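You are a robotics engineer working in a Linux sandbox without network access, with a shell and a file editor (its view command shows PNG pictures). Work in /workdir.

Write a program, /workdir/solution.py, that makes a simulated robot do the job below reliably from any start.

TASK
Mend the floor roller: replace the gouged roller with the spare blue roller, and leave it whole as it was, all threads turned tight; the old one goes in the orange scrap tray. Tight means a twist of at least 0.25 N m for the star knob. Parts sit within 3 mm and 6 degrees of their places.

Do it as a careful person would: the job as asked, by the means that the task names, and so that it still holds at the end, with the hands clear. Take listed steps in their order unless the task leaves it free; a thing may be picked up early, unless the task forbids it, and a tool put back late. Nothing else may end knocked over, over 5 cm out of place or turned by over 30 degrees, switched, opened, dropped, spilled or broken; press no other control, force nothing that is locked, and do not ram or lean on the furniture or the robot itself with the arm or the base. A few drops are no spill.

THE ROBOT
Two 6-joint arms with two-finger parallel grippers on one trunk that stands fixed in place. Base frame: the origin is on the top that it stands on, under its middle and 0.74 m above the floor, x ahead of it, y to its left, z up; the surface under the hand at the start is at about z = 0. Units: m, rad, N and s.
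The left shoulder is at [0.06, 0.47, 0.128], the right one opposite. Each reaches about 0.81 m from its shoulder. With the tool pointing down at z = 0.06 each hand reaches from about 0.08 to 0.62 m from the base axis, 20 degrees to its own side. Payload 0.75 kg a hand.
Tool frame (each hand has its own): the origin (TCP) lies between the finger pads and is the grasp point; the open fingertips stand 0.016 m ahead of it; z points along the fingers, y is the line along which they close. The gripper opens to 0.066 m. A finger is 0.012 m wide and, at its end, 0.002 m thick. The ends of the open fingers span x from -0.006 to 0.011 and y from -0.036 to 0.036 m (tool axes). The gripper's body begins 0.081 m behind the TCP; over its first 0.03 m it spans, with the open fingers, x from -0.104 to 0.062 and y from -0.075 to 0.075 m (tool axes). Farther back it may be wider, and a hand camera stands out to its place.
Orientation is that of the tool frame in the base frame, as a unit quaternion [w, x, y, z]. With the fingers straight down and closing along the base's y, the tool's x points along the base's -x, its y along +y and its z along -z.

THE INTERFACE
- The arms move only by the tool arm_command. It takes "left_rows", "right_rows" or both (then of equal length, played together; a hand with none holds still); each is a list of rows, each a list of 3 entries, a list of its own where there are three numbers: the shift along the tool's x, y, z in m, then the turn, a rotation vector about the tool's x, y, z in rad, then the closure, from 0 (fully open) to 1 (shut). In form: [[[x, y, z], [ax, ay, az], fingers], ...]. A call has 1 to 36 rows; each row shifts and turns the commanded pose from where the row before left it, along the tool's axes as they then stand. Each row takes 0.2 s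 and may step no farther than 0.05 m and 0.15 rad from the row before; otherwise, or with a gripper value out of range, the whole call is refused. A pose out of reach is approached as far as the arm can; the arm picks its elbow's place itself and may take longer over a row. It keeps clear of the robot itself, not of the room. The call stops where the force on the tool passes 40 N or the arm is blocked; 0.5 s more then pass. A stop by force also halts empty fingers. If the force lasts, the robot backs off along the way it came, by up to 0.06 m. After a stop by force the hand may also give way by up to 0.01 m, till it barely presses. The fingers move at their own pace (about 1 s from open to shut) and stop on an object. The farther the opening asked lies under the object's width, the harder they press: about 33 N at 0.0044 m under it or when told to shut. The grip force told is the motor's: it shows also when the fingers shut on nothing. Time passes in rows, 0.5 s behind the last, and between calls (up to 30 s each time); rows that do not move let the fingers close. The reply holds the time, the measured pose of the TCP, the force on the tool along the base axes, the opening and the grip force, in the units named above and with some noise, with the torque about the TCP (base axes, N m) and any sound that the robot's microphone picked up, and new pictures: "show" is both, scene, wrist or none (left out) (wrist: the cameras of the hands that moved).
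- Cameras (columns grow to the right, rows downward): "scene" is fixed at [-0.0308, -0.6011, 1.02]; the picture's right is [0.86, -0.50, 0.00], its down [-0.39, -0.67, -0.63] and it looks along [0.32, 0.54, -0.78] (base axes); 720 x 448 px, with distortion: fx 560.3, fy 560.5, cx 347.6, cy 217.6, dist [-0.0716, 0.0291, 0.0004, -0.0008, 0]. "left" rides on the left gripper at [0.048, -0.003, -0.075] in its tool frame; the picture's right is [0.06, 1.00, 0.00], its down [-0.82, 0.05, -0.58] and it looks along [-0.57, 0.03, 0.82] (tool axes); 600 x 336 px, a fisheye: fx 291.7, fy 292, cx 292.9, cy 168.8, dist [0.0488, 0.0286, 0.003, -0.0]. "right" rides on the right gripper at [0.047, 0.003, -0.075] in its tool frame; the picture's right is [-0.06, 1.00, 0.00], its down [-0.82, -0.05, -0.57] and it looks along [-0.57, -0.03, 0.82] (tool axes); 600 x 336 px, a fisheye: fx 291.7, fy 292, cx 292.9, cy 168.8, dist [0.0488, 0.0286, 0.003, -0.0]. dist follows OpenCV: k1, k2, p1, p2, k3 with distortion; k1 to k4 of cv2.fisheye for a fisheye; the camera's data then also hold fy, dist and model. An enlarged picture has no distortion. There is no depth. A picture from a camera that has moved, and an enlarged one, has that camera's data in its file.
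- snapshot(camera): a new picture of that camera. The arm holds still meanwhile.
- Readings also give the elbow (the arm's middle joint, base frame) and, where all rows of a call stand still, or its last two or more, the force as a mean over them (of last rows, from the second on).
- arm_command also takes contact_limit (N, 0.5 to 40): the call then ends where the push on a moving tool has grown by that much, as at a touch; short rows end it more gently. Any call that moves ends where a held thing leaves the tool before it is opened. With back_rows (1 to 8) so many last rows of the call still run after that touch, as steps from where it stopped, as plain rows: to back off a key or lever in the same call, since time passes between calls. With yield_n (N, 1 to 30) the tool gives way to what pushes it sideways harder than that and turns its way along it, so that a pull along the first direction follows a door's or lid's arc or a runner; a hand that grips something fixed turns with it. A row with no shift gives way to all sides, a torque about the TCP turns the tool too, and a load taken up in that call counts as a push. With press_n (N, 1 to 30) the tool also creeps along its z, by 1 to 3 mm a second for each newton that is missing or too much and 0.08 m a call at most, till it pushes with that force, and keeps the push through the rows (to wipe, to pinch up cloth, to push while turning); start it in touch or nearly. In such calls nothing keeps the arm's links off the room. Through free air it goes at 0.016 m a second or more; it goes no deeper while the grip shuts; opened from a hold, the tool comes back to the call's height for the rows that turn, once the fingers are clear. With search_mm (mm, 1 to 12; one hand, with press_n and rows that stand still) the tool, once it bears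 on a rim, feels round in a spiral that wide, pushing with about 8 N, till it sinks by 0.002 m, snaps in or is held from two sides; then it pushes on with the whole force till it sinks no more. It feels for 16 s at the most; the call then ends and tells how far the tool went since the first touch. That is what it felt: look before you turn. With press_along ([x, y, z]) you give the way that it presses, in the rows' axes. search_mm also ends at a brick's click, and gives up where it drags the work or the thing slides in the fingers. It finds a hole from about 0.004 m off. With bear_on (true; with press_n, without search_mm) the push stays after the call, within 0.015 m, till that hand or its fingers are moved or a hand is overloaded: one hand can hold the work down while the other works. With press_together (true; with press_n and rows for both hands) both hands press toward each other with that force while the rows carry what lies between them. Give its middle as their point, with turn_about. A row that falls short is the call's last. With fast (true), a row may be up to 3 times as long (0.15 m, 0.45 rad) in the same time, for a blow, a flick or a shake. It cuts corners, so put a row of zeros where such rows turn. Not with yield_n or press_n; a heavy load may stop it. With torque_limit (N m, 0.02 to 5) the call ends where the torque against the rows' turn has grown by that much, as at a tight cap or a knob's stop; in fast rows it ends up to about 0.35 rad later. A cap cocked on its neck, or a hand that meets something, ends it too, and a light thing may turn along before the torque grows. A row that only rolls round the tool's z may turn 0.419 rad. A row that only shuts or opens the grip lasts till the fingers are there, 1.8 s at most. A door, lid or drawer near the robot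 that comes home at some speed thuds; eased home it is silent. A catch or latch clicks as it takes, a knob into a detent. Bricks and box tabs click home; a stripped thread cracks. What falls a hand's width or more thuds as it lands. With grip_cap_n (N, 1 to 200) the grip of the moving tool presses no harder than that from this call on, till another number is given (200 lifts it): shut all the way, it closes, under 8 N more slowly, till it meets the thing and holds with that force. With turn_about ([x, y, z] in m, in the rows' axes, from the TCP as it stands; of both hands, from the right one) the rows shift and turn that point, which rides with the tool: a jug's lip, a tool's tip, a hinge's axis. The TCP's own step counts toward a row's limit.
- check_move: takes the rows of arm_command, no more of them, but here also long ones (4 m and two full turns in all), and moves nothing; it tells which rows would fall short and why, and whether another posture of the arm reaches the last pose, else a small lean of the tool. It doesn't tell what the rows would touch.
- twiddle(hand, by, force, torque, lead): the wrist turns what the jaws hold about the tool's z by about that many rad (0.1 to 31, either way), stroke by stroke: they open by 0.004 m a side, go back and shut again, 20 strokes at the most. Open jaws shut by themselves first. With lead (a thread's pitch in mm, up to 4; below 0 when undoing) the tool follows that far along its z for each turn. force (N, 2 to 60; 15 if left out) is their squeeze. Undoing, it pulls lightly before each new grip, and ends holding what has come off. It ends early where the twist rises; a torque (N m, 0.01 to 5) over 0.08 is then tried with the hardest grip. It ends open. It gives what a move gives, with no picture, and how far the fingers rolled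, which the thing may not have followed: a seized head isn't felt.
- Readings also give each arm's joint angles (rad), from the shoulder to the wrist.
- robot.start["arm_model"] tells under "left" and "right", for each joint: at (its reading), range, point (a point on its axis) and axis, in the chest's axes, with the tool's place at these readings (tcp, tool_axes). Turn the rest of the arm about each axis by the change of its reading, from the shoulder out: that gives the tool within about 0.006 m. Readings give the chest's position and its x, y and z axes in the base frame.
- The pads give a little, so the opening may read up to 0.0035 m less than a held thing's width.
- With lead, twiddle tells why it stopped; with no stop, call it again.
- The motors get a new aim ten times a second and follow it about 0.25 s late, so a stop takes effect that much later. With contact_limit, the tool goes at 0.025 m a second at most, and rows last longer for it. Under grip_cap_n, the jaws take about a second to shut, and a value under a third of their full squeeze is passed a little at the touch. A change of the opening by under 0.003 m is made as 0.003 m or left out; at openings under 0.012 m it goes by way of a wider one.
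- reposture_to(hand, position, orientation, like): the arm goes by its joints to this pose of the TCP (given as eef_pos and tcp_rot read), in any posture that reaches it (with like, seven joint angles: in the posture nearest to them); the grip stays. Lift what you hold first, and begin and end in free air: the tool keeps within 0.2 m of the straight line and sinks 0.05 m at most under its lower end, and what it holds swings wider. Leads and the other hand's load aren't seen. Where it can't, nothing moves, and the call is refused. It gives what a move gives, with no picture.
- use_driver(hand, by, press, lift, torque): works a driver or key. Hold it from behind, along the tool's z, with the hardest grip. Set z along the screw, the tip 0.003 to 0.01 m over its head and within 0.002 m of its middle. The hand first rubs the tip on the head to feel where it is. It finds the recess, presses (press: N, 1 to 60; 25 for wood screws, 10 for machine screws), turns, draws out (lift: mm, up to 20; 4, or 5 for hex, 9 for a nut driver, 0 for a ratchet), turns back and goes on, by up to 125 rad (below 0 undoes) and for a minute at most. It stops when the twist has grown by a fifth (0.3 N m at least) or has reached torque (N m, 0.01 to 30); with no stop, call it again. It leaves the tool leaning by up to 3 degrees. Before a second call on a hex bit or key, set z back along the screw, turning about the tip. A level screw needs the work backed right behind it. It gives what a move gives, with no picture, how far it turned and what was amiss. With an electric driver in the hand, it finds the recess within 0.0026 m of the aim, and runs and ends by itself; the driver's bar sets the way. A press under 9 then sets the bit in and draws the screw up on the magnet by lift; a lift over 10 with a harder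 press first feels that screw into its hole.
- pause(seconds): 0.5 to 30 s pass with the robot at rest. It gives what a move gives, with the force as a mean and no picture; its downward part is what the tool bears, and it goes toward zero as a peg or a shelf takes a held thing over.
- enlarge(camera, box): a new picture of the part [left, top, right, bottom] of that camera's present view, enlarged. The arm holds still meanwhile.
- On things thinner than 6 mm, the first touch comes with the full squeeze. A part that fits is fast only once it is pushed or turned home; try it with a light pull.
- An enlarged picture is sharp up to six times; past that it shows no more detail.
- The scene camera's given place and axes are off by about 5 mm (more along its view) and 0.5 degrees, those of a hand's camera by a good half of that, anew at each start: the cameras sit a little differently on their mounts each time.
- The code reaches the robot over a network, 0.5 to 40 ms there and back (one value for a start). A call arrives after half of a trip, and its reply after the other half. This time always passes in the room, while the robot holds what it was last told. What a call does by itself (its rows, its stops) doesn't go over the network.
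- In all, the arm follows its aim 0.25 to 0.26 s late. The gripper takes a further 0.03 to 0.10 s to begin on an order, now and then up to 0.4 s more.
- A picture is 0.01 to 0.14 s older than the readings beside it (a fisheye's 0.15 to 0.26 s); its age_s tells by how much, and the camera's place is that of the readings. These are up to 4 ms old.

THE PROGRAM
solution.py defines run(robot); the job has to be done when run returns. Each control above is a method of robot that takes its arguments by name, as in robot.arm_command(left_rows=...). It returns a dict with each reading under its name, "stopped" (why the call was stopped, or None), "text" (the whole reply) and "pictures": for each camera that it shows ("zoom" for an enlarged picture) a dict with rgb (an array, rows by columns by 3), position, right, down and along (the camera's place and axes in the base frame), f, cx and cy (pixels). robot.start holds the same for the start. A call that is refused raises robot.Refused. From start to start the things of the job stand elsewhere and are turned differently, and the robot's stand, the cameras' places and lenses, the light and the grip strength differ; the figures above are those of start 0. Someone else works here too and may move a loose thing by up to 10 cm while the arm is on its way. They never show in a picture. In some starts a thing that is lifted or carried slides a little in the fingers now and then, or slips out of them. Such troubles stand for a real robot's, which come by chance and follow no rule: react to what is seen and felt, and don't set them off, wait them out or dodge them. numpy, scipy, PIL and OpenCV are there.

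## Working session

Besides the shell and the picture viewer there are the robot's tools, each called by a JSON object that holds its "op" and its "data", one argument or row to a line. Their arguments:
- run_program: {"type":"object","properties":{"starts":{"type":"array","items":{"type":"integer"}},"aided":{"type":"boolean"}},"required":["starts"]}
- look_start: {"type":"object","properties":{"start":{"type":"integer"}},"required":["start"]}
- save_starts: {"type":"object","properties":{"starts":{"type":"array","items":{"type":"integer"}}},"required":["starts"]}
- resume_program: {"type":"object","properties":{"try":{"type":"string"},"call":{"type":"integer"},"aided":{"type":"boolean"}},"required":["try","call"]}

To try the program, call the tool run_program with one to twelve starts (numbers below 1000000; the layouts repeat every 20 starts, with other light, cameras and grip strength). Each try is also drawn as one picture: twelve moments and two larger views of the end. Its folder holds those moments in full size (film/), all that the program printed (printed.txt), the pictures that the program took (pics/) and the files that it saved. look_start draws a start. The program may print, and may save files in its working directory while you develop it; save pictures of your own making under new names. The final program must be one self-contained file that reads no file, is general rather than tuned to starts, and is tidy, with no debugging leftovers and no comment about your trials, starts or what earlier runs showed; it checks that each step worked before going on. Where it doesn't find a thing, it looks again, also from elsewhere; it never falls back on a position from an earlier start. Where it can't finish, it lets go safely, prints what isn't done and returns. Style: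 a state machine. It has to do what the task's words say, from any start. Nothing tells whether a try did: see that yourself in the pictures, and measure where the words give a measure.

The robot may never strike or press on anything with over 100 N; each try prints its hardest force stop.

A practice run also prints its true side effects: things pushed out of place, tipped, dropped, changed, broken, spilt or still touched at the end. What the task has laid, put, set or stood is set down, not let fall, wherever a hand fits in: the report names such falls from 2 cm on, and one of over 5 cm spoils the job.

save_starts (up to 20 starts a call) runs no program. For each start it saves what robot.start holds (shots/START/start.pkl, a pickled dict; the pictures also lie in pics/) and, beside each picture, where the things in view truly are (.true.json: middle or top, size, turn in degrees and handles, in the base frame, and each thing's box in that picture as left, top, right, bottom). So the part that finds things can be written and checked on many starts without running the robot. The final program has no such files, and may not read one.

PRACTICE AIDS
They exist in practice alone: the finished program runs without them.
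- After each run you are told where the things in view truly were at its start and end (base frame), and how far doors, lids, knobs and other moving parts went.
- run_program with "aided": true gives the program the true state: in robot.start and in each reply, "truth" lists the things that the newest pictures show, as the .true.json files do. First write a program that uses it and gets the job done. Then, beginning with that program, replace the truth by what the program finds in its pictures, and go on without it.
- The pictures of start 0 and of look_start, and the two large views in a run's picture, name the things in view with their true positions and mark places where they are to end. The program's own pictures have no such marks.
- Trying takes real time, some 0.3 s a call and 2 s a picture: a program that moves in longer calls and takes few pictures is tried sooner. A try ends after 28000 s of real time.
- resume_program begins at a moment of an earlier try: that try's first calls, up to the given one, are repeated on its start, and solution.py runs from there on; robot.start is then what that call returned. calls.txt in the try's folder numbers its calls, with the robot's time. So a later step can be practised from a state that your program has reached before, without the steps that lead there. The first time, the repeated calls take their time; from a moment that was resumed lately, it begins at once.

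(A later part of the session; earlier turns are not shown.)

```bash
cd /workdir && wc -l src/*.py && cat src/j_job.py
```

```text
   90 src/a_geometry.py
  293 src/b_vision.py
   69 src/c_kinematics.py
   56 src/d_shapes.py
  236 src/e_arm.py
  126 src/f_table.py
   56 src/g_parts.py
   90 src/h_room.py
  183 src/i_place.py
  570 src/j_job.py
 1769 total


# ---------------------------------------------------------------- the job

SWING = 60 * DEG              # of the hand to either side, as it turns the knob
RISE = 1.25 * MM / 3          # of the knob in one such stroke
THREAD_TOP = 0.2267           # the knob's underside where its thread begins to bite
CLEAR = STUD_TOP + 0.012      # a part's underside when it is clear of the axle
SNUG, TIGHT = 0.3, 0.55       # twists (N m, with the joints' friction) at which the knob is seated, and is left
GOALS = {'table': 'aside', 'tray': 'in the scrap tray', 'axle': 'on the axle'}
TRIES = 6                     # setbacks allowed for each step

# Places of the tool, with heading and tilt, for the left arm; the right arm's are their mirror images.
REST = (0.3, 0.47, 0.36, 180, -10)
LOOKOUTS = [(0.22, 0.32, 0.37, -15, 45), (0.17, 0.17, 0.37, -10, 45)]
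MORE_LOOKOUTS = [(0.33, 0.2, 0.37, -25, 45), (0.12, 0.24, 0.37, -20, 30)]


def station(arm, x, y, z, heading, tilt):
    side = arm.chain.side
    return pose((x, side * y, z), tool_axes(side * heading * DEG, tilt * DEG))


class Job:
    """A state machine: each state is a method that does one step, checks it, and gives the next state."""

    def __init__(self, robot):
        self.robot = robot
        self.site = site = Workplace(robot)
        self.moves = [(site.knob, 'table'), (site.plate, 'table'), (site.roller, 'table'), (site.spacer, 'table'),
                      (site.gouged, 'tray'), (site.spare, 'axle'), (site.spacer, 'axle'), (site.roller, 'axle'),
                      (site.plate, 'axle'), (site.knob, 'axle')]
        self.arm = site.arms[1]
        self.target = None
        self.surveyed = self.given_up = False
        self.setbacks = 0

    @property
    def part(self):
        return self.moves[0][0]

    @property
    def goal(self):
        return self.moves[0][1]

    def run(self, state):
        while state:
            try:
                state = state()
            except (Setback, self.robot.Refused) as trouble:
                print('Setback in %s: %s' % (state.__name__, trouble))
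                self.setbacks += 1
                state = self.recover if self.setbacks <= TRIES and self.moves else self.give_up

    # ------------------------------------------------------------ getting about

    def travel(self, target, rest=2):
        arm = self.arm
        balls = hand_balls(arm.opening)
        if arm.load:
            balls = np.vstack([balls, load_balls(arm.load.kind, arm.hold)])
        arm.follow(route(arm, target, balls, self.site.obstacles()), rest)

    def retire(self):
        self.travel(station(self.arm, *REST), 0)

    def use(self, arm):
        """One arm works at a time; the other waits over its own base."""
        if arm is not self.arm:
            self.retire()
            self.arm = arm

    def look_round(self, lookouts):
        views = []
        for lookout in lookouts:
            self.travel(station(self.arm, *lookout))
            views.append(self.site.overview(self.arm))
        return views

    def look_down_on(self, place, height):
        """Brings the hand's camera over a place, and tells whether that is in reach."""
        arm, obstacles, best = self.arm, self.site.obstacles(), (30.0, None)
        for heading, (back, tilt) in itertools.product(np.arange(0, 360, 20) * DEG, ((0.05, 40), (0.11, 50))):
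            tool = placed(*place, 0, heading) @ pose((-back, 0, height), tool_axes(0, tilt * DEG))
            cost = strain(arm, [tool], hand_balls(OPEN), obstacles)
            if cost < best[0]:
                best = min(best, (cost + 5 * back + 0.3 * np.linalg.norm(arm.posture(tool) - arm.q), tool), key=FIRST)
        if best[1] is not None:
            self.travel(best[1])
        return best[1] is not None

    def held_height(self):
        return (inverse(self.site.jig) @ self.arm.tool @ self.arm.hold)[2, 3]

    def holding(self, kind):
        return abs(self.arm.opening - kind.width + 0.001) < 0.004 and self.arm.squeeze > 10

    # ------------------------------------------------------------ states: finding things

    def begin(self):
        for arm in self.site.arms:
            arm.reposture(arm.posture(station(arm, *REST)))
        return self.survey

    def survey(self):
        """Looks over the table from both hands, and finds the jig, the tray and the spare."""
        site = self.site
        views = [site.overview()]
        for arm in site.arms[::-1]:
            self.use(arm)
            views += self.look_round(LOOKOUTS + MORE_LOOKOUTS * (self.setbacks > 0))
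            if not site.sight_fingers(arm):
                raise Setback('the fingers do not show in the %s camera' % arm.name)
            for place in [site.jig[:2, 3]] if site.jig_found else find_stacks(views):
                if not self.look_down_on(place, 0.34):
                    continue
                if not site.jig_found:
                    site.discover_jig(arm, place)
                if site.jig_found and site.sight_jig(arm):
                    break
            else:
                raise Setback('the floor roller does not show')
        site.tray = find_tray(views)
        if site.tray is None:
            raise Setback('the scrap tray does not show')
        spares = find_loose(views, ROLLERS, MIDDLE & ~site.taken(0.015))
        if not spares:
            raise Setback('the spare roller does not show')
        site.spare.where, site.spare.frame = 'table', spares[0]
        site.chart(views)
        self.surveyed, self.setbacks = True, 0
        return self.plan

    def search(self):
        """Looks for a part that is not where it was: first round its last place, then all over the table."""
        site, part = self.site, self.part
        last = part.frame[:2, 3]
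        part.where = 'unknown'
        views = []
        for arm, lookouts in ((self.arm, None), (self.arm, LOOKOUTS), (site.arms[self.arm is site.arms[0]], LOOKOUTS)):
            self.use(arm)
            if lookouts:
                views += self.look_round(lookouts + MORE_LOOKOUTS)
            else:
                self.look_down_on(last, 0.3)
                views += [site.overview(arm), site.overview()]
            if self.goal == 'tray' and find_tray(views) is not None:
                site.tray = find_tray(views)
            frames = find_loose(views, part.kind, ~site.taken(0.005, ['tray']))
            for frame in sorted(frames, key=lambda f: np.linalg.norm(f[:2, 3] - last) > 0.13):
                in_tray = bool(footprint(TRAY, site.tray, 0.0, frame[:2, 3]))
                if self.look_down_on(frame[:2, 3], 0.2):
                    found = site.sight_standing(arm, part, shifted(frame, UP * TRAY_FLOOR * in_tray), 0.012)
                    if found is not None and not site.taken(0.005, ['tray'])[cell_of(found[:2, 3])]:
                        part.where, part.frame, part.doubt = 'tray' if in_tray else 'table', found, 0.006
                        return self.check if part.where == self.goal else self.plan
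        raise Setback('the %s does not show' % part.name)

    # ------------------------------------------------------------ states: planning

    def easiest(self, arm, where, frames, obstacles):
        """Of frames that the part may have, the one at which the arm handles it best, with the cost of that."""
        kind, best = self.part.kind, (math.inf, None)
        steps = [np.eye(4), placed(0, 0, kind.standoff)]
        if where == 'axle':
            steps += [placed(0, 0, CLEAR - self.part.seat, yaw) for yaw in ((-SWING, SWING) if kind is KNOBS else (0,))]
        for frame in frames:
            if where != 'axle' or abs(yaw_of(frame)) <= kind.leeway:
                poses = [self.site.absolute(where, frame) @ step @ kind.grasp for step in steps]
                cost = strain(arm, poses, hand_balls(kind.opening), obstacles)
                if cost < math.inf:
                    cost += 0.03 * np.mean([arm.posture(tool)[5] ** 2 for tool in poses])
                best = min(best, (cost, frame), key=FIRST)
        return best

    def easiest_take(self, arm):
        part = self.part
        obstacles = self.site.obstacles([part, part.where])
        frames = [part.frame @ turn for turn in part.kind.turns]
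        as_it_was = self.easiest(arm, part.where, frames[:1], obstacles)
        if part is self.site.plate and as_it_was[0] < 20:
            return as_it_was
        return self.easiest(arm, part.where, frames, obstacles)

    def easiest_put(self, arm):
        site, part = self.site, self.part
        obstacles = site.obstacles([part, self.goal])
        if self.goal == 'axle':
            return self.easiest(arm, 'axle', [placed(0, 0, part.seat) @ turn for turn in turns(36)], obstacles)
        if self.goal == 'tray':
            return self.easiest(arm, 'tray', [shifted(site.tray, UP * TRAY_FLOOR) @ turn for turn in turns(24)], obstacles)
        margin = obstacles.away[..., 0] - part.kind.radius
        free = MIDDLE & (GRID[..., 0] > 0.03) & (margin > 0.03) & (mean_under(site.bare, stamp((0, 0, 0, 0.05))) > 0.97)
        free &= np.linalg.norm(GRID - arm.chain.shoulder[:2], axis=-1) > 0.25
        costs = np.linalg.norm(GRID - site.jig[:2, 3], axis=-1) / 0.25 + (np.maximum(0.08 - margin, 0) / 0.04) ** 2
        costs += np.maximum(0.05 - arm.chain.side * (GRID[..., 1] - site.jig[1, 3]), 0) / 0.1
        if site.spare.where == 'table':
            costs += (np.maximum(0.17 - np.linalg.norm(GRID - site.spare.frame[:2, 3], axis=-1), 0) / 0.06) ** 2
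        best = math.inf, None
        for place in itertools.islice(peaks(-costs - 100 * ~free, -50, 0.025), 60):
            if costs[cell_of(place)] < best[0]:
                frames = [placed(*place) @ turn @ pose(-part.kind.middle * [1, 1, 0]) for turn in turns(12)]
                cost, frame = self.easiest(arm, 'table', frames, obstacles)
                best = min(best, (cost + costs[cell_of(place)], frame), key=FIRST)
        return best

    def retarget(self):
        cost, self.target = self.easiest_put(self.arm)
        if cost == math.inf:
            raise Setback('there is no place in reach for the %s' % self.part.name)

    def plan(self):
        """Chooses the arm for the next move, and how it takes the part and puts it down."""
        part, options = self.part, []
        for arm in self.site.arms:
            take, put = self.easiest_take(arm), self.easiest_put(arm)
            options.append((take[0] + put[0] + 0.7 * (arm is not self.arm), arm, take[1], put[1]))
        cost, arm, frame, self.target = min(options, key=FIRST)
        if cost == math.inf:
            raise Setback('no arm can move the %s' % part.name)
        part.frame = frame
        if part.handler is not arm:
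            part.doubt = max(part.doubt, 0.008)
        self.use(arm)
        return self.find

    # ------------------------------------------------------------ states: taking a part

    def find(self):
        """Looks at the part from just above, till it is where the hand expects it."""
        site, arm, part = self.site, self.arm, self.part
        arm.width = part.kind.opening
        for _ in range(3):
            self.travel(shifted(site.spot(part), UP * part.kind.standoff) @ part.kind.grasp)
            before = inverse(arm.tool) @ site.spot(part)
            if part.where == 'axle':
                view = site.sight_jig(arm)
                if not view:
                    raise Setback('the floor roller does not show')
                if part is site.knob:
                    self.sight_knob()
            else:
                found = site.sight_standing(arm, part, part.frame, part.doubt)
                if found is None:
                    return self.search
                part.frame, part.doubt = found, 0.002
            if np.linalg.norm(difference(before, inverse(arm.tool) @ site.spot(part))[:3]) < 0.005:
                return self.grasp
        raise Setback('the %s does not stay in one place' % part.name)

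    def sight_knob(self):
        knob = self.site.knob
        found = self.site.sight_seated(self.arm, knob)
        if found is None:
            raise Setback('the knob does not show on its stud')
        knob.frame = placed(0, 0, found[2, 3], yaw_of(found))

    def grasp(self):
        site, arm, part = self.site, self.arm, self.part
        tool = site.spot(part) @ part.kind.grasp
        arm.move(shifted(tool, UP * 0.008), 0.012)
        arm.settle(shifted(tool, UP * 0.008), 1.5 * MM, tries=2)
        arm.move(tool, 0.004, free=False)
        if np.linalg.norm(arm.tool[:3, 3] - tool[:3, 3]) > 0.004:
            raise Setback('the fingers do not get round the %s' % part.name)
        arm.grip(0.0)
        if not self.holding(part.kind):
            raise Setback('the fingers have not caught the %s' % part.name)
        if part is site.knob and part.where == 'axle':
            return self.screw if self.goal == 'axle' else self.unscrew
        self.take_up(site.spot(part))
        return self.lift

    def take_up(self, frame):
        """Notes that the part is in the hand, which has drawn it to the middle between the fingers."""
        arm, part = self.arm, self.part
        arm.load, arm.hold = part, inverse(arm.tool) @ frame
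        arm.hold[1, 3] -= carry(arm.hold, part.kind.middle)[1]
        part.where, part.frame = 'hand', frame

    def over_axle(self):
        return np.linalg.norm((inverse(self.site.jig) @ self.arm.tool @ self.arm.hold)[:2, 3]) < 0.015

    def lift(self):
        arm = self.arm
        rise = max(CLEAR + 0.003 - self.held_height(), 0.005) if self.over_axle() else 0.03
        arm.follow(climb(arm, arm.tool, arm.tool[2, 3] + rise, 0.012))
        if not self.holding(self.part.kind) or self.over_axle() and self.held_height() < STUD_TOP + 0.004:
            raise Setback('the %s has not come up' % self.part.name)
        return self.bring

    # ------------------------------------------------------------ states: putting a part

    def tool_for(self, height, shift=(0, 0, 0), yaw=0.0):
        """The tool's pose with the held part over its target, its underside at a height."""
        frame = self.target @ placed(0, 0, height - self.target[2, 3], yaw)
        return shifted(self.site.absolute(self.goal, frame), shift) @ inverse(self.arm.hold)

    def bring(self):
        """Carries the part to just above its target, and looks at how it lies in the hand."""
        site, arm = self.site, self.arm
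        self.travel(self.tool_for(CLEAR if self.goal == 'axle' else 0.045))
        if not site.sight_load(arm):
            raise Setback('the %s does not show in the hand' % self.part.name)
        if self.goal != 'axle':
            return self.search_tray if self.goal == 'tray' and not site.tray_in_place(arm) else self.set_down
        site.sight_jig(arm)
        return self.thread_on

    def search_tray(self):
        """Finds the tray where it has been moved to; if this arm cannot reach it, the roller is set aside first."""
        site = self.site
        views = self.look_round(LOOKOUTS + MORE_LOOKOUTS) + [site.overview()]
        tray = find_tray(views)
        if tray is None:
            raise Setback('the scrap tray does not show')
        site.tray = tray
        self.setbacks += 1
        if self.setbacks > TRIES:
            return self.give_up
        if self.easiest_put(self.arm)[0] > 20:
            self.moves.insert(0, (self.part, 'table'))
        self.retarget()
        return self.bring

    def set_down(self):
        """Lowers the part till the table or the tray bears it."""
        arm, floor = self.arm, self.target[2, 3]
        arm.move(self.tool_for(floor + 0.012), 0.012)
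        for height in floor - np.arange(0.002, 0.02, 0.004):
            arm.move(self.tool_for(height), 0.004, free=False)
            reached = (arm.tool @ arm.hold)[2, 3]
            if reached > floor + 0.011:
                raise Setback('something is in the way of the %s' % self.part.name)
            if reached > height + 0.0025:
                return self.release
        raise Setback('the %s finds nothing to stand on' % self.part.name)

    def thread_on(self):
        """Lowers the part over the stud and down to its seat; the knob only as far as its thread."""
        arm, part = self.arm, self.part
        above = self.tool_for(STUD_TOP + 0.004)
        arm.move(above, 0.006)
        arm.settle(above, 0.9 * MM, arm.hold[:3, 3])
        for rim in part.kind.rims:
            self.pass_rim(rim)
        if part is self.site.knob:
            return self.start_thread
        arm.move(self.tool_for(part.seat + 0.003), 0.01, free=False)
        arm.move(self.tool_for(part.seat - 0.002), 0.003, free=False)
        if abs(self.held_height() - part.seat) > 0.003:
            raise Setback('the %s does not get down to its seat' % part.name)
        return self.release

    def pass_rim(self, rim):
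        """Lowers the part past an edge that it may catch on; if it does, slides it about on it till it drops."""
        arm = self.arm
        if self.held_height() > rim + 0.008:
            arm.move(self.tool_for(rim + 0.002), 0.006, free=False)
        arm.move(self.tool_for(rim - 0.006), 0.003, free=False)
        for radius in (2 * MM, 3.5 * MM, 5 * MM, None):
            if self.held_height() < rim - 0.003:
                return
            if not radius:
                raise Setback('the %s does not go over the axle' % self.part.name)
            shifts = [radius * min(1, (k + 1) / 4) * np.array([math.cos(a), math.sin(a), 0])
                      for k, a in enumerate(np.arange(14) * 40 * DEG)]
            if rim == PIN_TOP:
                poses = [self.tool_for(rim - 0.004, yaw=shift[1] / PIN_X) for shift in shifts]
            else:
                poses = [self.tool_for(rim - 0.004, shift) for shift in shifts]
            arm.follow(arm.postures(poses + [self.tool_for(rim - 0.006)]), free=False)

    def release(self):
        """Lets go of the part and draws the hand up."""
        site, arm, part = self.site, self.arm, self.part
        if arm.load:
            frame = arm.tool @ arm.hold
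            part.frame = self.target if self.goal == 'axle' else placed(*frame[:3, 3], yaw_of(frame))
            part.where, part.doubt, part.handler, arm.load = self.goal, 0.002, arm, None
        arm.follow([arm.q, part.kind.opening], free=False)
        arm.move(shifted(arm.tool, UP * part.kind.standoff), 0.012, rest=2)
        return self.check

    def check(self):
        """Looks whether the part is where it belongs."""
        site, arm, part = self.site, self.arm, self.part
        if self.goal == 'axle':
            found = site.sight_seated(arm, part) if site.sight_jig(arm, part) else None
            if found is None or np.linalg.norm(found[:3, 3] - [0, 0, part.seat]) > 0.003:
                raise Setback('the %s does not show on its seat' % part.name)
        else:
            found = site.sight_standing(arm, part, part.frame, part.doubt)
            if found is None:
                return self.search
            part.frame = found
        self.moves.pop(0)
        self.setbacks = 0
        return self.plan if self.moves else self.finish

    # ------------------------------------------------------------ states: the knob

    def arc(self, yaws, heights, step, hold=None):
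        """Tool poses that turn the knob between two yaws while its underside goes between two heights."""
        grasp = KNOBS.grasp if hold is None else inverse(hold)
        yaws = yaws[0], yaws[0] + wrap(yaws[1] - yaws[0])
        count = max(1, math.ceil(abs(yaws[1] - yaws[0]) / step))
        return [self.site.jig @ placed(0, 0, z, yaw) @ grasp
                for yaw, z in np.linspace((yaws[0], heights[0]), (yaws[1], heights[1]), count + 1)[1:]]

    def knob_pose(self, yaw, height):
        return self.site.jig @ placed(0, 0, height, yaw) @ KNOBS.grasp

    def hand_yaw(self):
        return yaw_of(inverse(self.site.jig) @ self.arm.tool @ inverse(KNOBS.grasp))

    def go_back(self, end, begin, height, rest=0):
        """Lets go of the knob and turns the hand back for another stroke."""
        poses = [self.knob_pose(end, height)] * 2 + [KNOBS.opening] + self.arc((end, begin), (height, height), 17 * DEG)
        self.arm.follow(self.arm.postures(poses), rest, free=False, fast=True)

    def unscrew(self):
        """Turns the knob stroke by stroke, pulling lightly, till it comes away."""
        arm, knob = self.arm, self.site.knob
        middle, gives = yaw_of(knob.frame), []
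        begin, end = middle, middle + SWING
        for _ in range(30):
            height = min(knob.frame[2, 3] + RISE * (end - begin) / (2 * SWING), THREAD_TOP + 0.001)
            poses = self.arc((begin, end), (knob.frame[2, 3], height + 0.006), 17 * DEG)
            arm.follow(arm.postures([0.0] + poses), 1, free=False, fast=True)
            knob.frame = placed(0, 0, height, middle)
            if not self.holding(KNOBS):
                raise Setback('the fingers have lost the knob')
            gives.append(arm.tool[2, 3] - self.knob_pose(end, height)[2, 3])
            if len(gives) == 1 and height > knob.seat + 0.003 or gives[-1] > np.median(gives) + 0.0025 or height > THREAD_TOP:
                before = arm.tool[2, 3]
                arm.move(self.knob_pose(end, height + 0.013), 0.004, free=False)
                if arm.tool[2, 3] - before > 0.004:
                    self.take_up(arm.tool @ inverse(KNOBS.grasp))
                    arm.follow(arm.postures(self.arc((end, middle), (CLEAR, CLEAR), 8 * DEG)))
                    return self.lift
            begin = middle - SWING
            self.go_back(end, begin, height)
        raise Setback('the knob does not come off')

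    def start_thread(self):
        """Presses the knob lightly on its stud and gives it its first stroke."""
        arm, knob = self.arm, self.site.knob
        middle = yaw_of(self.target)
        arm.move(self.tool_for(THREAD_TOP - 0.003), 0.003, free=False)
        poses = self.arc((middle, middle - SWING), (THREAD_TOP - 0.003,) * 2, 8 * DEG, arm.hold)
        arm.follow(arm.postures(poses), free=False)
        if self.held_height() > THREAD_TOP + 0.002:
            raise Setback('the knob does not go over its stud')
        knob.where, knob.frame, arm.load = 'axle', placed(0, 0, THREAD_TOP, middle), None
        self.go_back(middle - SWING, middle, THREAD_TOP, 2)
        self.sight_knob()
        return self.screw

    def screw(self):
        """Turns the knob down stroke by stroke; the last ones are slow and end where it is seated."""
        arm, knob = self.arm, self.site.knob
        middle = yaw_of(knob.frame)
        begin, end = middle, middle - SWING
        for stroke in range(1, 40):
            height = knob.frame[2, 3]
            near = height < knob.seat + 0.002
            poses = self.arc((begin, end), (height, height - 0.002), (6 if near else 17) * DEG)
            if near:
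                arm.grip(0.0)
                if arm.drive(arm.postures(poses), torque_limit=SNUG):
                    knob.frame = placed(0, 0, knob.seat, middle)
                    self.go_back(self.hand_yaw(), middle, knob.seat)
                    return self.tighten
            else:
                arm.follow(arm.postures([0.0] + poses), free=False, fast=True)
            if not self.holding(KNOBS):
                raise Setback('the fingers have lost the knob')
            knob.frame = placed(0, 0, max(height - RISE, knob.seat), middle)
            begin = middle + SWING
            self.go_back(end, begin, knob.frame[2, 3], 2 * (stroke % 3 == 0))
            if stroke % 3 == 0:
                self.sight_knob()
        raise Setback('the knob does not get down to the plate')

    def tighten(self):
        """Turns the knob on in small steps till it resists enough; it is tight once a fresh grip hardly turns it."""
        arm, knob = self.arm, self.site.knob
        middle = yaw_of(knob.frame)
        for _ in range(8):
            arm.settle(self.knob_pose(middle, knob.seat), tries=2)
            arm.grip(0.0)
            for tool in self.arc((middle, middle - SWING), (knob.seat, knob.seat), 2.5 * DEG):
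                arm.follow(arm.postures([tool]), free=False)
                twist = min(arm.moment @ UP, -arm.moment @ arm.tool[:3, 2])
                if twist > TIGHT:
                    break
            if not self.holding(KNOBS):
                raise Setback('the fingers have lost the knob')
            end = self.hand_yaw()
            self.go_back(end, middle, knob.seat)
            if twist > TIGHT and wrap(middle - end) < 7 * DEG:
                return self.release
        raise Setback('the knob does not get tight')

    # ------------------------------------------------------------ states: setbacks and the end

    def recover(self):
        """After a setback: goes on with a part that is still in the hand, or else frees the hand and looks anew."""
        site, arm, part = self.site, self.arm, self.part
        if not self.surveyed:
            return self.survey
        if arm.load and self.holding(part.kind):
            if self.goal == 'axle' and self.setbacks % 3 == 0:
                self.moves.insert(0, (part, 'table'))
            elif self.goal == 'table' and self.target is not None:
                site.bare &= ~footprint(part.kind.outline, self.target)
            self.retarget()
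            return self.lift
        if arm.load:
            part.where, part.frame, arm.load = 'unknown', arm.tool @ arm.hold, None
        arm.follow([arm.q, part.kind.opening] + climb(arm, arm.tool, arm.tool[2, 3] + 0.04), free=False)
        near_jig = np.linalg.norm(site.spot(part)[:2, 3] - site.jig[:2, 3]) < 0.05
        return self.search_axle if near_jig else self.search if part.where == 'unknown' else self.plan

    def search_axle(self):
        """Looks whether the part is on the axle, on its seat or caught higher up."""
        site, arm, part = self.site, self.arm, self.part
        self.look_down_on(site.jig[:2, 3], 0.33)
        view = site.sight_jig(arm, part)
        if not view:
            raise Setback('the floor roller does not show')
        last, yaw = site.spot(part), yaw_of(part.frame) * (part.where == 'axle')
        for height in (part.seat,) + (part.kind.rims or (THREAD_TOP,)):
            part.where, part.frame = 'axle', placed(0, 0, height, yaw)
            found = site.sight_seated(arm, part, view)
            if found is not None:
                part.frame = placed(0, 0, found[2, 3], yaw_of(found)) if part is site.knob else part.frame
                seated = self.goal == 'axle' and height == part.seat and part is not site.knob
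                return self.check if seated else self.plan
        part.where, part.frame = 'unknown', last
        return self.search

    def give_up(self):
        """Tells what is not done, and sets down what is in the hand."""
        arm, first = self.arm, not self.given_up
        if first:
            print('Not done: %s.' % '; '.join('putting the %s %s' % (part.name, GOALS[goal]) for part, goal in self.moves))
            self.given_up, self.setbacks = True, TRIES - 2
        if arm.load and first:
            self.moves = [(arm.load, 'table')]
            cost, self.target = self.easiest_put(arm)
            if cost < math.inf:
                return self.lift
        with contextlib.suppress(Setback, self.robot.Refused):
            if arm.load:
                arm.drive(climb(arm, pose((*arm.tool[:2, 3], 0), arm.tool[:3, :3]), arm.tool[2, 3])[::-1], contact_limit=20)
                arm.load = None
            arm.drive([arm.q, OPEN] + climb(arm, arm.tool, 0.3))
            self.retire()

    def finish(self):
        self.retire()
        if not self.given_up:
            print('The floor roller is mended.')


def run(robot):
    job = Job(robot)
    job.run(job.begin)
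```

```bash
cd /workdir && cat src/a_geometry.py src/b_vision.py src/c_kinematics.py
```

```text
import contextlib
import dataclasses
import itertools
import math
import operator

import cv2
import numpy as np
from scipy.optimize import least_squares
from scipy.spatial import ConvexHull
from scipy.spatial.transform import Rotation

MM = 0.001
DEG = math.pi / 180
UP = np.array([0.0, 0.0, 1.0])
FIRST = operator.itemgetter(0)


# ---------------------------------------------------------------- poses (4 x 4 matrices)

def pose(position=(0, 0, 0), rotation=None):
    out = np.eye(4)
    out[:3, 3] = position
    if rotation is not None:
        out[:3, :3] = rotation
    return out


def spin(vector):
    return cv2.Rodrigues(np.asarray(vector, float))[0]


def spin_vector(rotation):
    return Rotation.from_matrix(rotation).as_rotvec()


def placed(x, y, z=0.0, yaw=0.0):
    return pose((x, y, z), spin(UP * yaw))


def inverse(frame):
    return pose(-frame[:3, :3].T @ frame[:3, 3], frame[:3, :3].T)


def carry(frame, points):
    return np.asarray(points, float) @ frame[:3, :3].T + frame[:3, 3]


def nudge(twist):
    """The pose of a small shift and turn, given as six numbers."""
    return pose(twist[:3], spin(twist[3:]))


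def difference(a, b):
    """The twist that leads from pose a to pose b, in a's axes."""
    step = inverse(a) @ b
    return np.concatenate([step[:3, 3], spin_vector(step[:3, :3])])


def skew(v):
    return np.array([[0, -v[2], v[1]], [v[2], 0, -v[0]], [-v[1], v[0], 0]])


def adjoint(frame):
    """Takes a twist given in a frame's own axes to the axes that the frame is given in."""
    out = np.zeros((6, 6))
    out[:3, :3] = out[3:, 3:] = frame[:3, :3]
    out[:3, 3:] = skew(frame[:3, 3]) @ frame[:3, :3]
    return out


def spread(shift, turn):
    """Covariance of a twist from its standard deviations."""
    return np.diag(np.concatenate([np.broadcast_to(shift, 3), np.broadcast_to(turn, 3)]) ** 2.0)


def shifted(frame, shift):
    return pose(frame[:3, 3] + shift, frame[:3, :3])


def wrap(angle, period=2 * math.pi):
    return (angle + period / 2) % period - period / 2


def yaw_of(frame):
    return math.atan2(frame[1, 0], frame[0, 0])


def unit(v):
    return v / np.maximum(np.linalg.norm(v, axis=-1, keepdims=True), 1e-12)


# ---------------------------------------------------------------- pictures

# How a material differs from what lies round it, as weights on log(red, green, blue).
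CONTRAST = {'blue': (-0.7, 0.0, 0.7), 'unblue': (0.7, 0.0, -0.7), 'bright': (0.5, 0.5, 0.5),
            'dark': (-0.8, -0.5, -0.2), 'orange': (0.8, 0.2, -0.5), 'any': None}
LOOKS = list(CONTRAST)


class View:
    """A picture with its lens."""

    def __init__(self, picture):
        self.rgb = np.asarray(picture['rgb'])
        self.size = np.array(self.rgb.shape[1::-1])
        self.told = pose(picture['position'],
                         Rotation.from_matrix(np.column_stack([picture[k] for k in ('right', 'down', 'along')])).as_matrix())
        self.focal = np.array([picture['f'], picture.get('fy', picture['f'])])
        self.centre = np.array([picture['cx'], picture['cy']])
        self.fisheye = picture.get('model') == 'fisheye'
        self.lens = np.asarray(picture.get('dist', np.zeros(5)), float)
        smooth = cv2.GaussianBlur(self.rgb.astype(np.float32), (0, 0), 0.9)
        self.log = np.log(smooth + 0.25 * float(np.median(smooth)) + 6)

    def project(self, points):
        """Pixels of points given in the camera's axes."""
        k = self.lens
        off = np.hypot(points[..., 0], points[..., 1]) + 1e-9
        if self.fisheye:
            a = np.minimum(np.arctan2(off, points[..., 2]), 1.6)
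            radius = a * (1 + k[0] * a ** 2 + k[1] * a ** 4 + k[2] * a ** 6 + k[3] * a ** 8)
        else:
            a = off / np.maximum(points[..., 2], 1e-4)
            near = np.minimum(a, 1.2)
            radius = a * (1 + k[0] * near ** 2 + k[1] * near ** 4)
        return self.centre + self.focal * points[..., :2] * (radius / off)[..., None]

    def rays(self, pixels):
        """Directions, in the camera's axes, of pixels."""
        flat = (np.asarray(pixels, float) - self.centre) / self.focal
        angles = np.linspace(0, 1.45, 600)
        along = np.column_stack([np.sin(angles), 0 * angles, np.cos(angles)])
        table = (self.project(along)[:, 0] - self.centre[0]) / self.focal[0]
        a = np.interp(np.linalg.norm(flat, axis=-1), table, angles)[..., None]
        return np.concatenate([unit(flat) * np.sin(a), np.cos(a)], axis=-1)

    def inside(self, pixels, margin=3):
        return np.all((pixels >= margin) & (pixels <= self.size - 1 - margin), axis=-1)

    def sample(self, pixels):
        """Log colours at pixels."""
        flat = pixels.reshape(len(pixels), -1, 2).astype(np.float32)
        out = cv2.remap(self.log, flat, None, cv2.INTER_LINEAR, borderMode=cv2.BORDER_REPLICATE)
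        return out.reshape(pixels.shape[:-1] + (3,))


def contrast(step, look):
    """How well a change of colour (inner less outer side) suits a material's edge."""
    weights = CONTRAST[look]
    if weights is None:
        grey = step.mean(axis=-1, keepdims=True)
        return np.linalg.norm(step - 0.6 * grey, axis=-1) * 1.2
    return np.maximum(step @ np.array(weights, np.float32), 0)


# ---------------------------------------------------------------- shapes

class Solid:
    """A convex solid. It hides what lies behind it; with a look, its edges are sought in pictures."""

    def __init__(self, corners, look=None, creases=False):
        self.corners = np.asarray(corners, float)
        self.look, self.creases = look, creases
        hull = ConvexHull(self.corners)
        self.planes = np.unique(hull.equations.round(6), axis=0)
        self.middle = self.corners.mean(axis=0)
        self.radius = np.linalg.norm(self.corners - self.middle, axis=1).max()
        face, side = np.nonzero(hull.neighbors > np.arange(len(hull.simplices))[:, None])
        ends = np.column_stack([hull.simplices[face, (side + 1) % 3], hull.simplices[face, (side + 2) % 3]])
        normals = np.stack([hull.equations[face, :3], hull.equations[hull.neighbors[face, side], :3]], axis=1)
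        bend = np.sum(normals[:, 0] * normals[:, 1], axis=1)
        real = bend < 0.99999
        self.ends, self.normals, self.sharp = self.corners[ends[real]], normals[real], bend[real] < 0.3

    def edges(self, eye):
        """Its visible edges: their ends, the way out of the solid, and their look."""
        front = np.einsum('nij,nj->ni', self.normals, eye - self.ends[:, 0]) > 0
        outline = front[:, 0] != front[:, 1]
        found = [(self.ends[outline], self.normals[outline].sum(axis=1), self.look)]
        if self.creases:
            crease = front.all(axis=1) & self.sharp
            found.append((self.ends[crease], self.normals[crease, 0] - self.normals[crease, 1], 'any'))
        return found

    def hides(self, eye, points, grow=-0.2 * MM):
        way = points - eye
        reach = np.clip(way @ (self.middle - eye) / np.sum(way * way, axis=1), 0, 1)
        near = np.linalg.norm(eye + way * reach[:, None] - self.middle, axis=1) < self.radius + abs(grow)
        hidden = np.zeros(len(points), bool)
        if near.any():
            rate = way[near] @ self.planes[:, :3].T
            rate[np.abs(rate) < 1e-12] = 1e-12
            cross = (grow - self.planes[:, 3] - self.planes[:, :3] @ eye) / rate
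            enter = np.where(rate < 0, cross, 0).max(axis=1)
            leave = np.where(rate > 0, cross, 1).min(axis=1)
            hidden[near] = enter < np.minimum(leave, 1)
        return hidden


class Mark:
    """A closed line on an upper face, such as the rim of a hole; its look is that of its inner side."""

    def __init__(self, points, look):
        self.corners = np.asarray(points, float)
        self.look = look
        self.ends = np.stack([self.corners, np.roll(self.corners, -1, axis=0)], axis=1)

    def edges(self, eye):
        count = len(self.ends) if eye[2] > self.corners[0, 2] else 0
        outward = self.ends.mean(axis=1) - self.corners.mean(axis=0)
        return [(self.ends[:count], unit(outward[:count]), self.look)]

    def hides(self, eye, points, grow=0.0):
        return np.zeros(len(points), bool)


def ring(radius, z, x=0.0, y=0.0, count=40):
    a = np.linspace(0, 2 * math.pi, count, endpoint=False)
    return np.column_stack([x + radius * np.cos(a), y + radius * np.sin(a), np.full(count, z)])


def cylinder(radius, low, high, chamfer=0.0, x=0.0, count=40):
    rings = [(radius, low + chamfer), (radius, high - chamfer)]
    if chamfer:
        rings += [(radius - chamfer, low), (radius - chamfer, high)]
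    return np.vstack([ring(r, z, x, 0.0, count) for r, z in rings])


def block(xs, ys, zs):
    return np.array([[x, y, z] for x in xs for y in ys for z in zs])


# ---------------------------------------------------------------- fitting a shape to a picture

class Outline:
    """Points along the edges of a shape that a camera should see, with the shape at `frame` in its axes.

    `others` lists (shape, frame in the camera's axes, margin) for what else may hide it."""

    def __init__(self, view, shape, frame, others=(), spacing=5.0):
        eye = inverse(frame)[:3, 3]
        found = [(ends, out, look, index) for index, solid in enumerate(shape) if solid.look
                 for ends, out, look in solid.edges(eye) if len(ends)]
        ends, out = (np.concatenate([f[k] for f in found]) for k in (0, 1))
        look = np.concatenate([np.full(len(f[0]), LOOKS.index(f[2])) for f in found])
        owner = np.concatenate([np.full(len(f[0]), f[3]) for f in found])
        pieces = np.ceil(np.linalg.norm(ends[:, 1] - ends[:, 0], axis=1) / (6 * MM)).astype(int)
        edge = np.repeat(np.arange(len(ends)), pieces)
        part = np.arange(len(edge)) - np.repeat(np.cumsum(pieces) - pieces, pieces)
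        step = (ends[edge, 1] - ends[edge, 0]) / pieces[edge, None]
        begin = ends[edge, 0] + step * part[:, None]
        a, b = view.project(carry(frame, begin)), view.project(carry(frame, begin + step))
        length = np.linalg.norm(b - a, axis=1) * (view.inside(a, -40) & view.inside(b, -40))
        total = np.cumsum(length)
        at = np.arange(spacing / 2, total[-1], spacing)
        pick = np.searchsorted(total, at)
        points = begin[pick] + step[pick] * (1 - (total[pick] - at) / length[pick])[:, None]
        edge = edge[pick]
        seen = carry(frame, points)
        keep = view.inside(view.project(seen))
        for index, solid in enumerate(shape):
            test = keep & (owner[edge] != index)
            keep[test] = ~solid.hides(eye, points[test])
        for other, where, margin in others:
            back = inverse(where)
            for solid in other:
                keep[keep] = ~solid.hides(back[:3, 3], carry(back, seen[keep]), margin)
        self.view, self.points, edge = view, points[keep], edge[keep]
        self.along, self.out = unit(ends[edge, 1] - ends[edge, 0]), out[edge]
        self.look, self.owner = look[edge], owner[edge]

    def lay(self, frame):
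        """Pixels, outward normals and the pixels' derivatives by a twist of the shape."""
        seen, tiny = carry(frame, self.points), 1e-5
        pixels = self.view.project(seen)
        by_shift = np.stack([(self.view.project(seen + tiny * axis) - pixels) / tiny for axis in frame[:3, :3].T], axis=2)
        tangent = unit(np.einsum('nij,nj->ni', by_shift, self.along))
        normals = np.column_stack([-tangent[:, 1], tangent[:, 0]])
        normals *= np.where(np.einsum('ni,nij,nj->n', normals, by_shift, self.out) < 0, -1, 1)[:, None]
        return pixels, normals, np.concatenate([by_shift, np.cross(self.points[:, None], by_shift)], axis=2)

    def match(self, pixels, normals, width):
        """For each point, the offset of the likeliest edge across it, and that edge's strength (0 to 1)."""
        offsets = np.arange(-math.ceil(2.5 * width) - 2, math.ceil(2.5 * width) + 3)
        tangent = np.column_stack([normals[:, 1], -normals[:, 0]])
        line = pixels[:, None] + normals[:, None] * offsets[:, None]
        colours = sum(self.view.sample(line + tangent[:, None] * t) for t in (-2.0, 0.0, 2.0)) / 3
        steps, offsets = colours[:, :-2] - colours[:, 2:], offsets[1:-1]
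        answer = np.zeros(steps.shape[:2])
        for index in np.unique(self.look):
            answer[self.look == index] = contrast(steps[self.look == index], LOOKS[index])
        left, mid, right = answer[:, :-2], answer[:, 1:-1], answer[:, 2:]
        strength = mid ** 2 / (mid ** 2 + 0.07 ** 2) * ((mid >= left) & (mid > right))
        place = offsets[1:-1] + np.clip(0.5 * (left - right) / np.minimum(left + right - 2 * mid, -1e-6), -0.5, 0.5)
        best = np.argmax(strength * np.sqrt(mid) * np.exp(-0.5 * (place / width) ** 2), axis=1)
        rows = np.arange(len(best))
        return place[rows, best], strength[rows, best]


class Fit:
    """Where a shape was found: its frame in the camera's axes, the information (inverse covariance) of a twist of
    it, and the share of its outline that lies on edges."""

    def __init__(self, frame, information=np.zeros((6, 6)), score=0.0, count=0):
        self.frame, self.information, self.score, self.count = frame, information, score, count


def refine(view, shape, frame, prior, covariance, others=(), widths=(4, 3, 2, 1.5, 1.2, 1.2)):
    """Pulls the shape's outline from `frame` onto the picture's edges, held loosely to the prior."""
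    stiffness = np.linalg.inv(covariance)
    for turn, width in enumerate(widths):
        if turn % 2 == 0:
            outline = Outline(view, shape, frame, others)
            count = len(outline.points)
            if count < 12:
                return Fit(frame)
        pixels, normals, slopes = outline.lay(frame)
        offset, strength = outline.match(pixels, normals, width)
        rows = np.einsum('ni,nij->nj', normals, slopes)
        pull, step = difference(frame, prior), np.zeros(6)
        for _ in range(4):
            weight = strength / (1 + ((offset - rows @ step) / (0.6 * width)) ** 2) ** 2
            information = (rows.T * weight) @ rows * min(1.0, 80 / count) / 0.6 ** 2
            step = np.linalg.solve(information + stiffness,
                                   (rows.T * weight) @ offset * min(1.0, 80 / count) / 0.6 ** 2 + stiffness @ pull)
        frame = frame @ nudge(step)
    score = float(np.mean(strength * np.exp(-0.5 * ((offset - rows @ step) / 1.2) ** 2)))
    return Fit(frame, information, score, count)


def edge_maps(view, looks, reach):
    """Edge strength by look and direction (16 of them), smeared over `reach` pixels, at half size."""
    small = cv2.resize(view.log, None, fx=0.5, fy=0.5, interpolation=cv2.INTER_AREA)
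    dx, dy = (cv2.Sobel(small, cv2.CV_32F, *order, scale=0.25) for order in ((1, 0), (0, 1)))
    size = max(1, round(reach / 2))
    disc = cv2.getStructuringElement(cv2.MORPH_ELLIPSE, (2 * size + 1,) * 2)
    maps = np.zeros((len(LOOKS), 16) + small.shape[:2], np.float32)
    for index in looks:
        answers = np.stack([contrast(-dx * math.cos(a) - dy * math.sin(a), LOOKS[index])
                            for a in np.arange(16) * math.pi / 8])
        answers *= (answers / (answers.max(axis=0) + 1e-6)) ** 8
        for direction, answer in enumerate(answers):
            strength = (answer ** 2 / (answer ** 2 + 0.12 ** 2)).astype(np.float32)
            maps[index, direction] = cv2.GaussianBlur(cv2.dilate(strength, disc), (0, 0), 0.7 * size)
    return maps


def locate(view, shape, prior, covariance, others=()):
    """Finds a shape whose frame in the camera's axes is known as roughly as `covariance` says."""
    outline = Outline(view, shape, prior, others)
    if len(outline.points) < 12:
        return Fit(prior)
    slopes = outline.lay(prior)[2]
    blur = math.sqrt(np.mean(np.einsum('nij,jk,nik->n', slopes, covariance, slopes)))
    guesses = [prior]
    if blur > 3:
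        outline = Outline(view, shape, prior, others, spacing=5.0 * max(1, len(outline.points) / 160))
        pixels, normals, slopes = outline.lay(prior)
        direction = np.round(np.arctan2(normals[:, 1], normals[:, 0]) * 8 / math.pi).astype(int) % 16
        maps = edge_maps(view, np.unique(outline.look), np.clip(blur / 8, 2, 5))
        slopes, root = slopes.reshape(-1, 6).astype(np.float32), np.linalg.cholesky(covariance)
        chance = np.random.default_rng(0)

        def rate(draws):
            moved = ((pixels.astype(np.float32).ravel() + (draws @ root.T).astype(np.float32) @ slopes.T) / 2).astype(int)
            u, v = np.clip(moved[:, 0::2], 0, maps.shape[3] - 1), np.clip(moved[:, 1::2], 0, maps.shape[2] - 1)
            return maps[outline.look, direction, v, u].mean(axis=1) - 0.002 * np.sum(draws ** 2, axis=1)

        draws = chance.normal(size=(int(np.clip(150 * blur, 1000, 8000)), 6)) * 1.2
        draws = draws[np.argsort(-rate(draws))[:16]]
        for scale in np.geomspace(0.5, min(0.1, 2 / blur), 7):
            trials = draws[:, None] + chance.normal(size=(len(draws), 80, 6)) * scale
            trials[:, 0] = draws
            marks = rate(trials.reshape(-1, 6)).reshape(len(draws), -1)
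            draws = trials[np.arange(len(draws)), marks.argmax(axis=1)]
        twists = []
        for twist in draws[np.argsort(-marks.max(axis=1))] @ root.T:
            if len(twists) < 3 and all(np.abs(slopes @ (twist - t)).mean() > 2 for t in twists):
                twists.append(twist)
        guesses += [prior @ nudge(twist) for twist in twists]
    fits = [refine(view, shape, guess, prior, covariance, others) for guess in guesses]
    return max(fits, key=lambda fit: fit.score)


# ---------------------------------------------------------------- the arm's joints

class Chain:
    """An arm's six joints: base turn, shoulder, elbow, forearm roll, wrist bend, hand roll."""

    def __init__(self, start, name):
        model = start['arm_model'][name]
        point = np.array(model['point']) + start['chest position']
        self.side = 1 if point[1, 1] > 0 else -1
        self.shoulder = point[1]
        self.limits = np.array(model['range'])[[0, 1, 3, 4, 5, 6]]
        self.upper = float(np.linalg.norm(point[3] - point[1]))
        self.fore = float(np.linalg.norm(point[5] - point[3]))
        self.hand = float(np.linalg.norm(np.array(model['tcp']) + start['chest position'] - point[5]))
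        self.crook = math.acos((point[3, 2] - point[1, 2]) / self.upper) * self._leaning(point, model) - model['at'][1]

    @staticmethod
    def _leaning(point, model):
        return np.sign(np.cross(model['axis'][1], UP) @ (point[3] - point[1]))

    def frames(self, q):
        """Tool pose, and a point on and the direction of each joint's axis."""
        def about_y(a):
            return np.array([[math.cos(a), 0, math.sin(a)], [0, 1, 0], [-math.sin(a), 0, math.cos(a)]])

        def about_z(a):
            return np.array([[math.cos(a), -math.sin(a), 0], [math.sin(a), math.cos(a), 0], [0, 0, 1]])

        turn = about_z(-self.side * q[0])
        elbow = self.shoulder + self.upper * (turn @ about_y(q[1] + self.crook))[:, 2]
        forearm = turn @ about_y(q[1] + q[2]) @ about_z(-self.side * q[3])
        wrist = elbow + self.fore * forearm[:, 2]
        tool = forearm @ about_y(q[4]) @ about_z(-self.side * q[5])
        points = np.array([self.shoulder, self.shoulder, elbow, wrist, wrist, wrist])
        axes = np.array([-self.side * UP, turn[:, 1], turn[:, 1], -self.side * forearm[:, 2], forearm[:, 1],
                         -self.side * tool[:, 2]])
        return pose(wrist + self.hand * tool[:, 2], tool), points, axes

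    def forward(self, q):
        return self.frames(q)[0]

    def jacobian(self, q):
        """Twist of the tool, in its own axes, by each joint."""
        tool, points, axes = self.frames(q)
        return np.vstack([(np.cross(axes, tool[:3, 3] - points) @ tool[:3, :3]).T, (axes @ tool[:3, :3]).T])

    def solve(self, tool, near=None):
        """Joint angles with the elbow up and the wrist bent forward; None where the pose is too far off."""
        way = tool[:3, 3] - self.hand * tool[:3, 2] - self.shoulder
        span = np.linalg.norm(way)
        if not 0.05 < span < self.upper + self.fore:
            return None
        base = -self.side * math.atan2(way[1], way[0])
        lift = math.acos((self.upper ** 2 + span ** 2 - self.fore ** 2) / (2 * self.upper * span))
        bend = math.pi - math.acos((self.upper ** 2 + self.fore ** 2 - span ** 2) / (2 * self.upper * self.fore))
        q = np.array([base, math.acos(way[2] / span) - lift - self.crook, bend + self.crook, 0, 0, 0])
        rest = self.forward(q)[:3, :3].T @ tool[:3, :3]
        q[3] = -self.side * math.atan2(rest[1, 2], rest[0, 2])
        q[4] = math.acos(np.clip(rest[2, 2], -1, 1))
        q[5] = -self.side * math.atan2(rest[2, 1], -rest[2, 0])
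        if near is not None:
            q[3::2] = near[3::2] + wrap(q[3::2] - near[3::2])
        return q

    def room(self, q):
        """How far (rad) a posture is from the joints' ends and from a straight elbow or wrist."""
        return min((q - self.limits[:, 0]).min(), (self.limits[:, 1] - q).min(), q[2] - self.crook, q[4] - 0.1)
```

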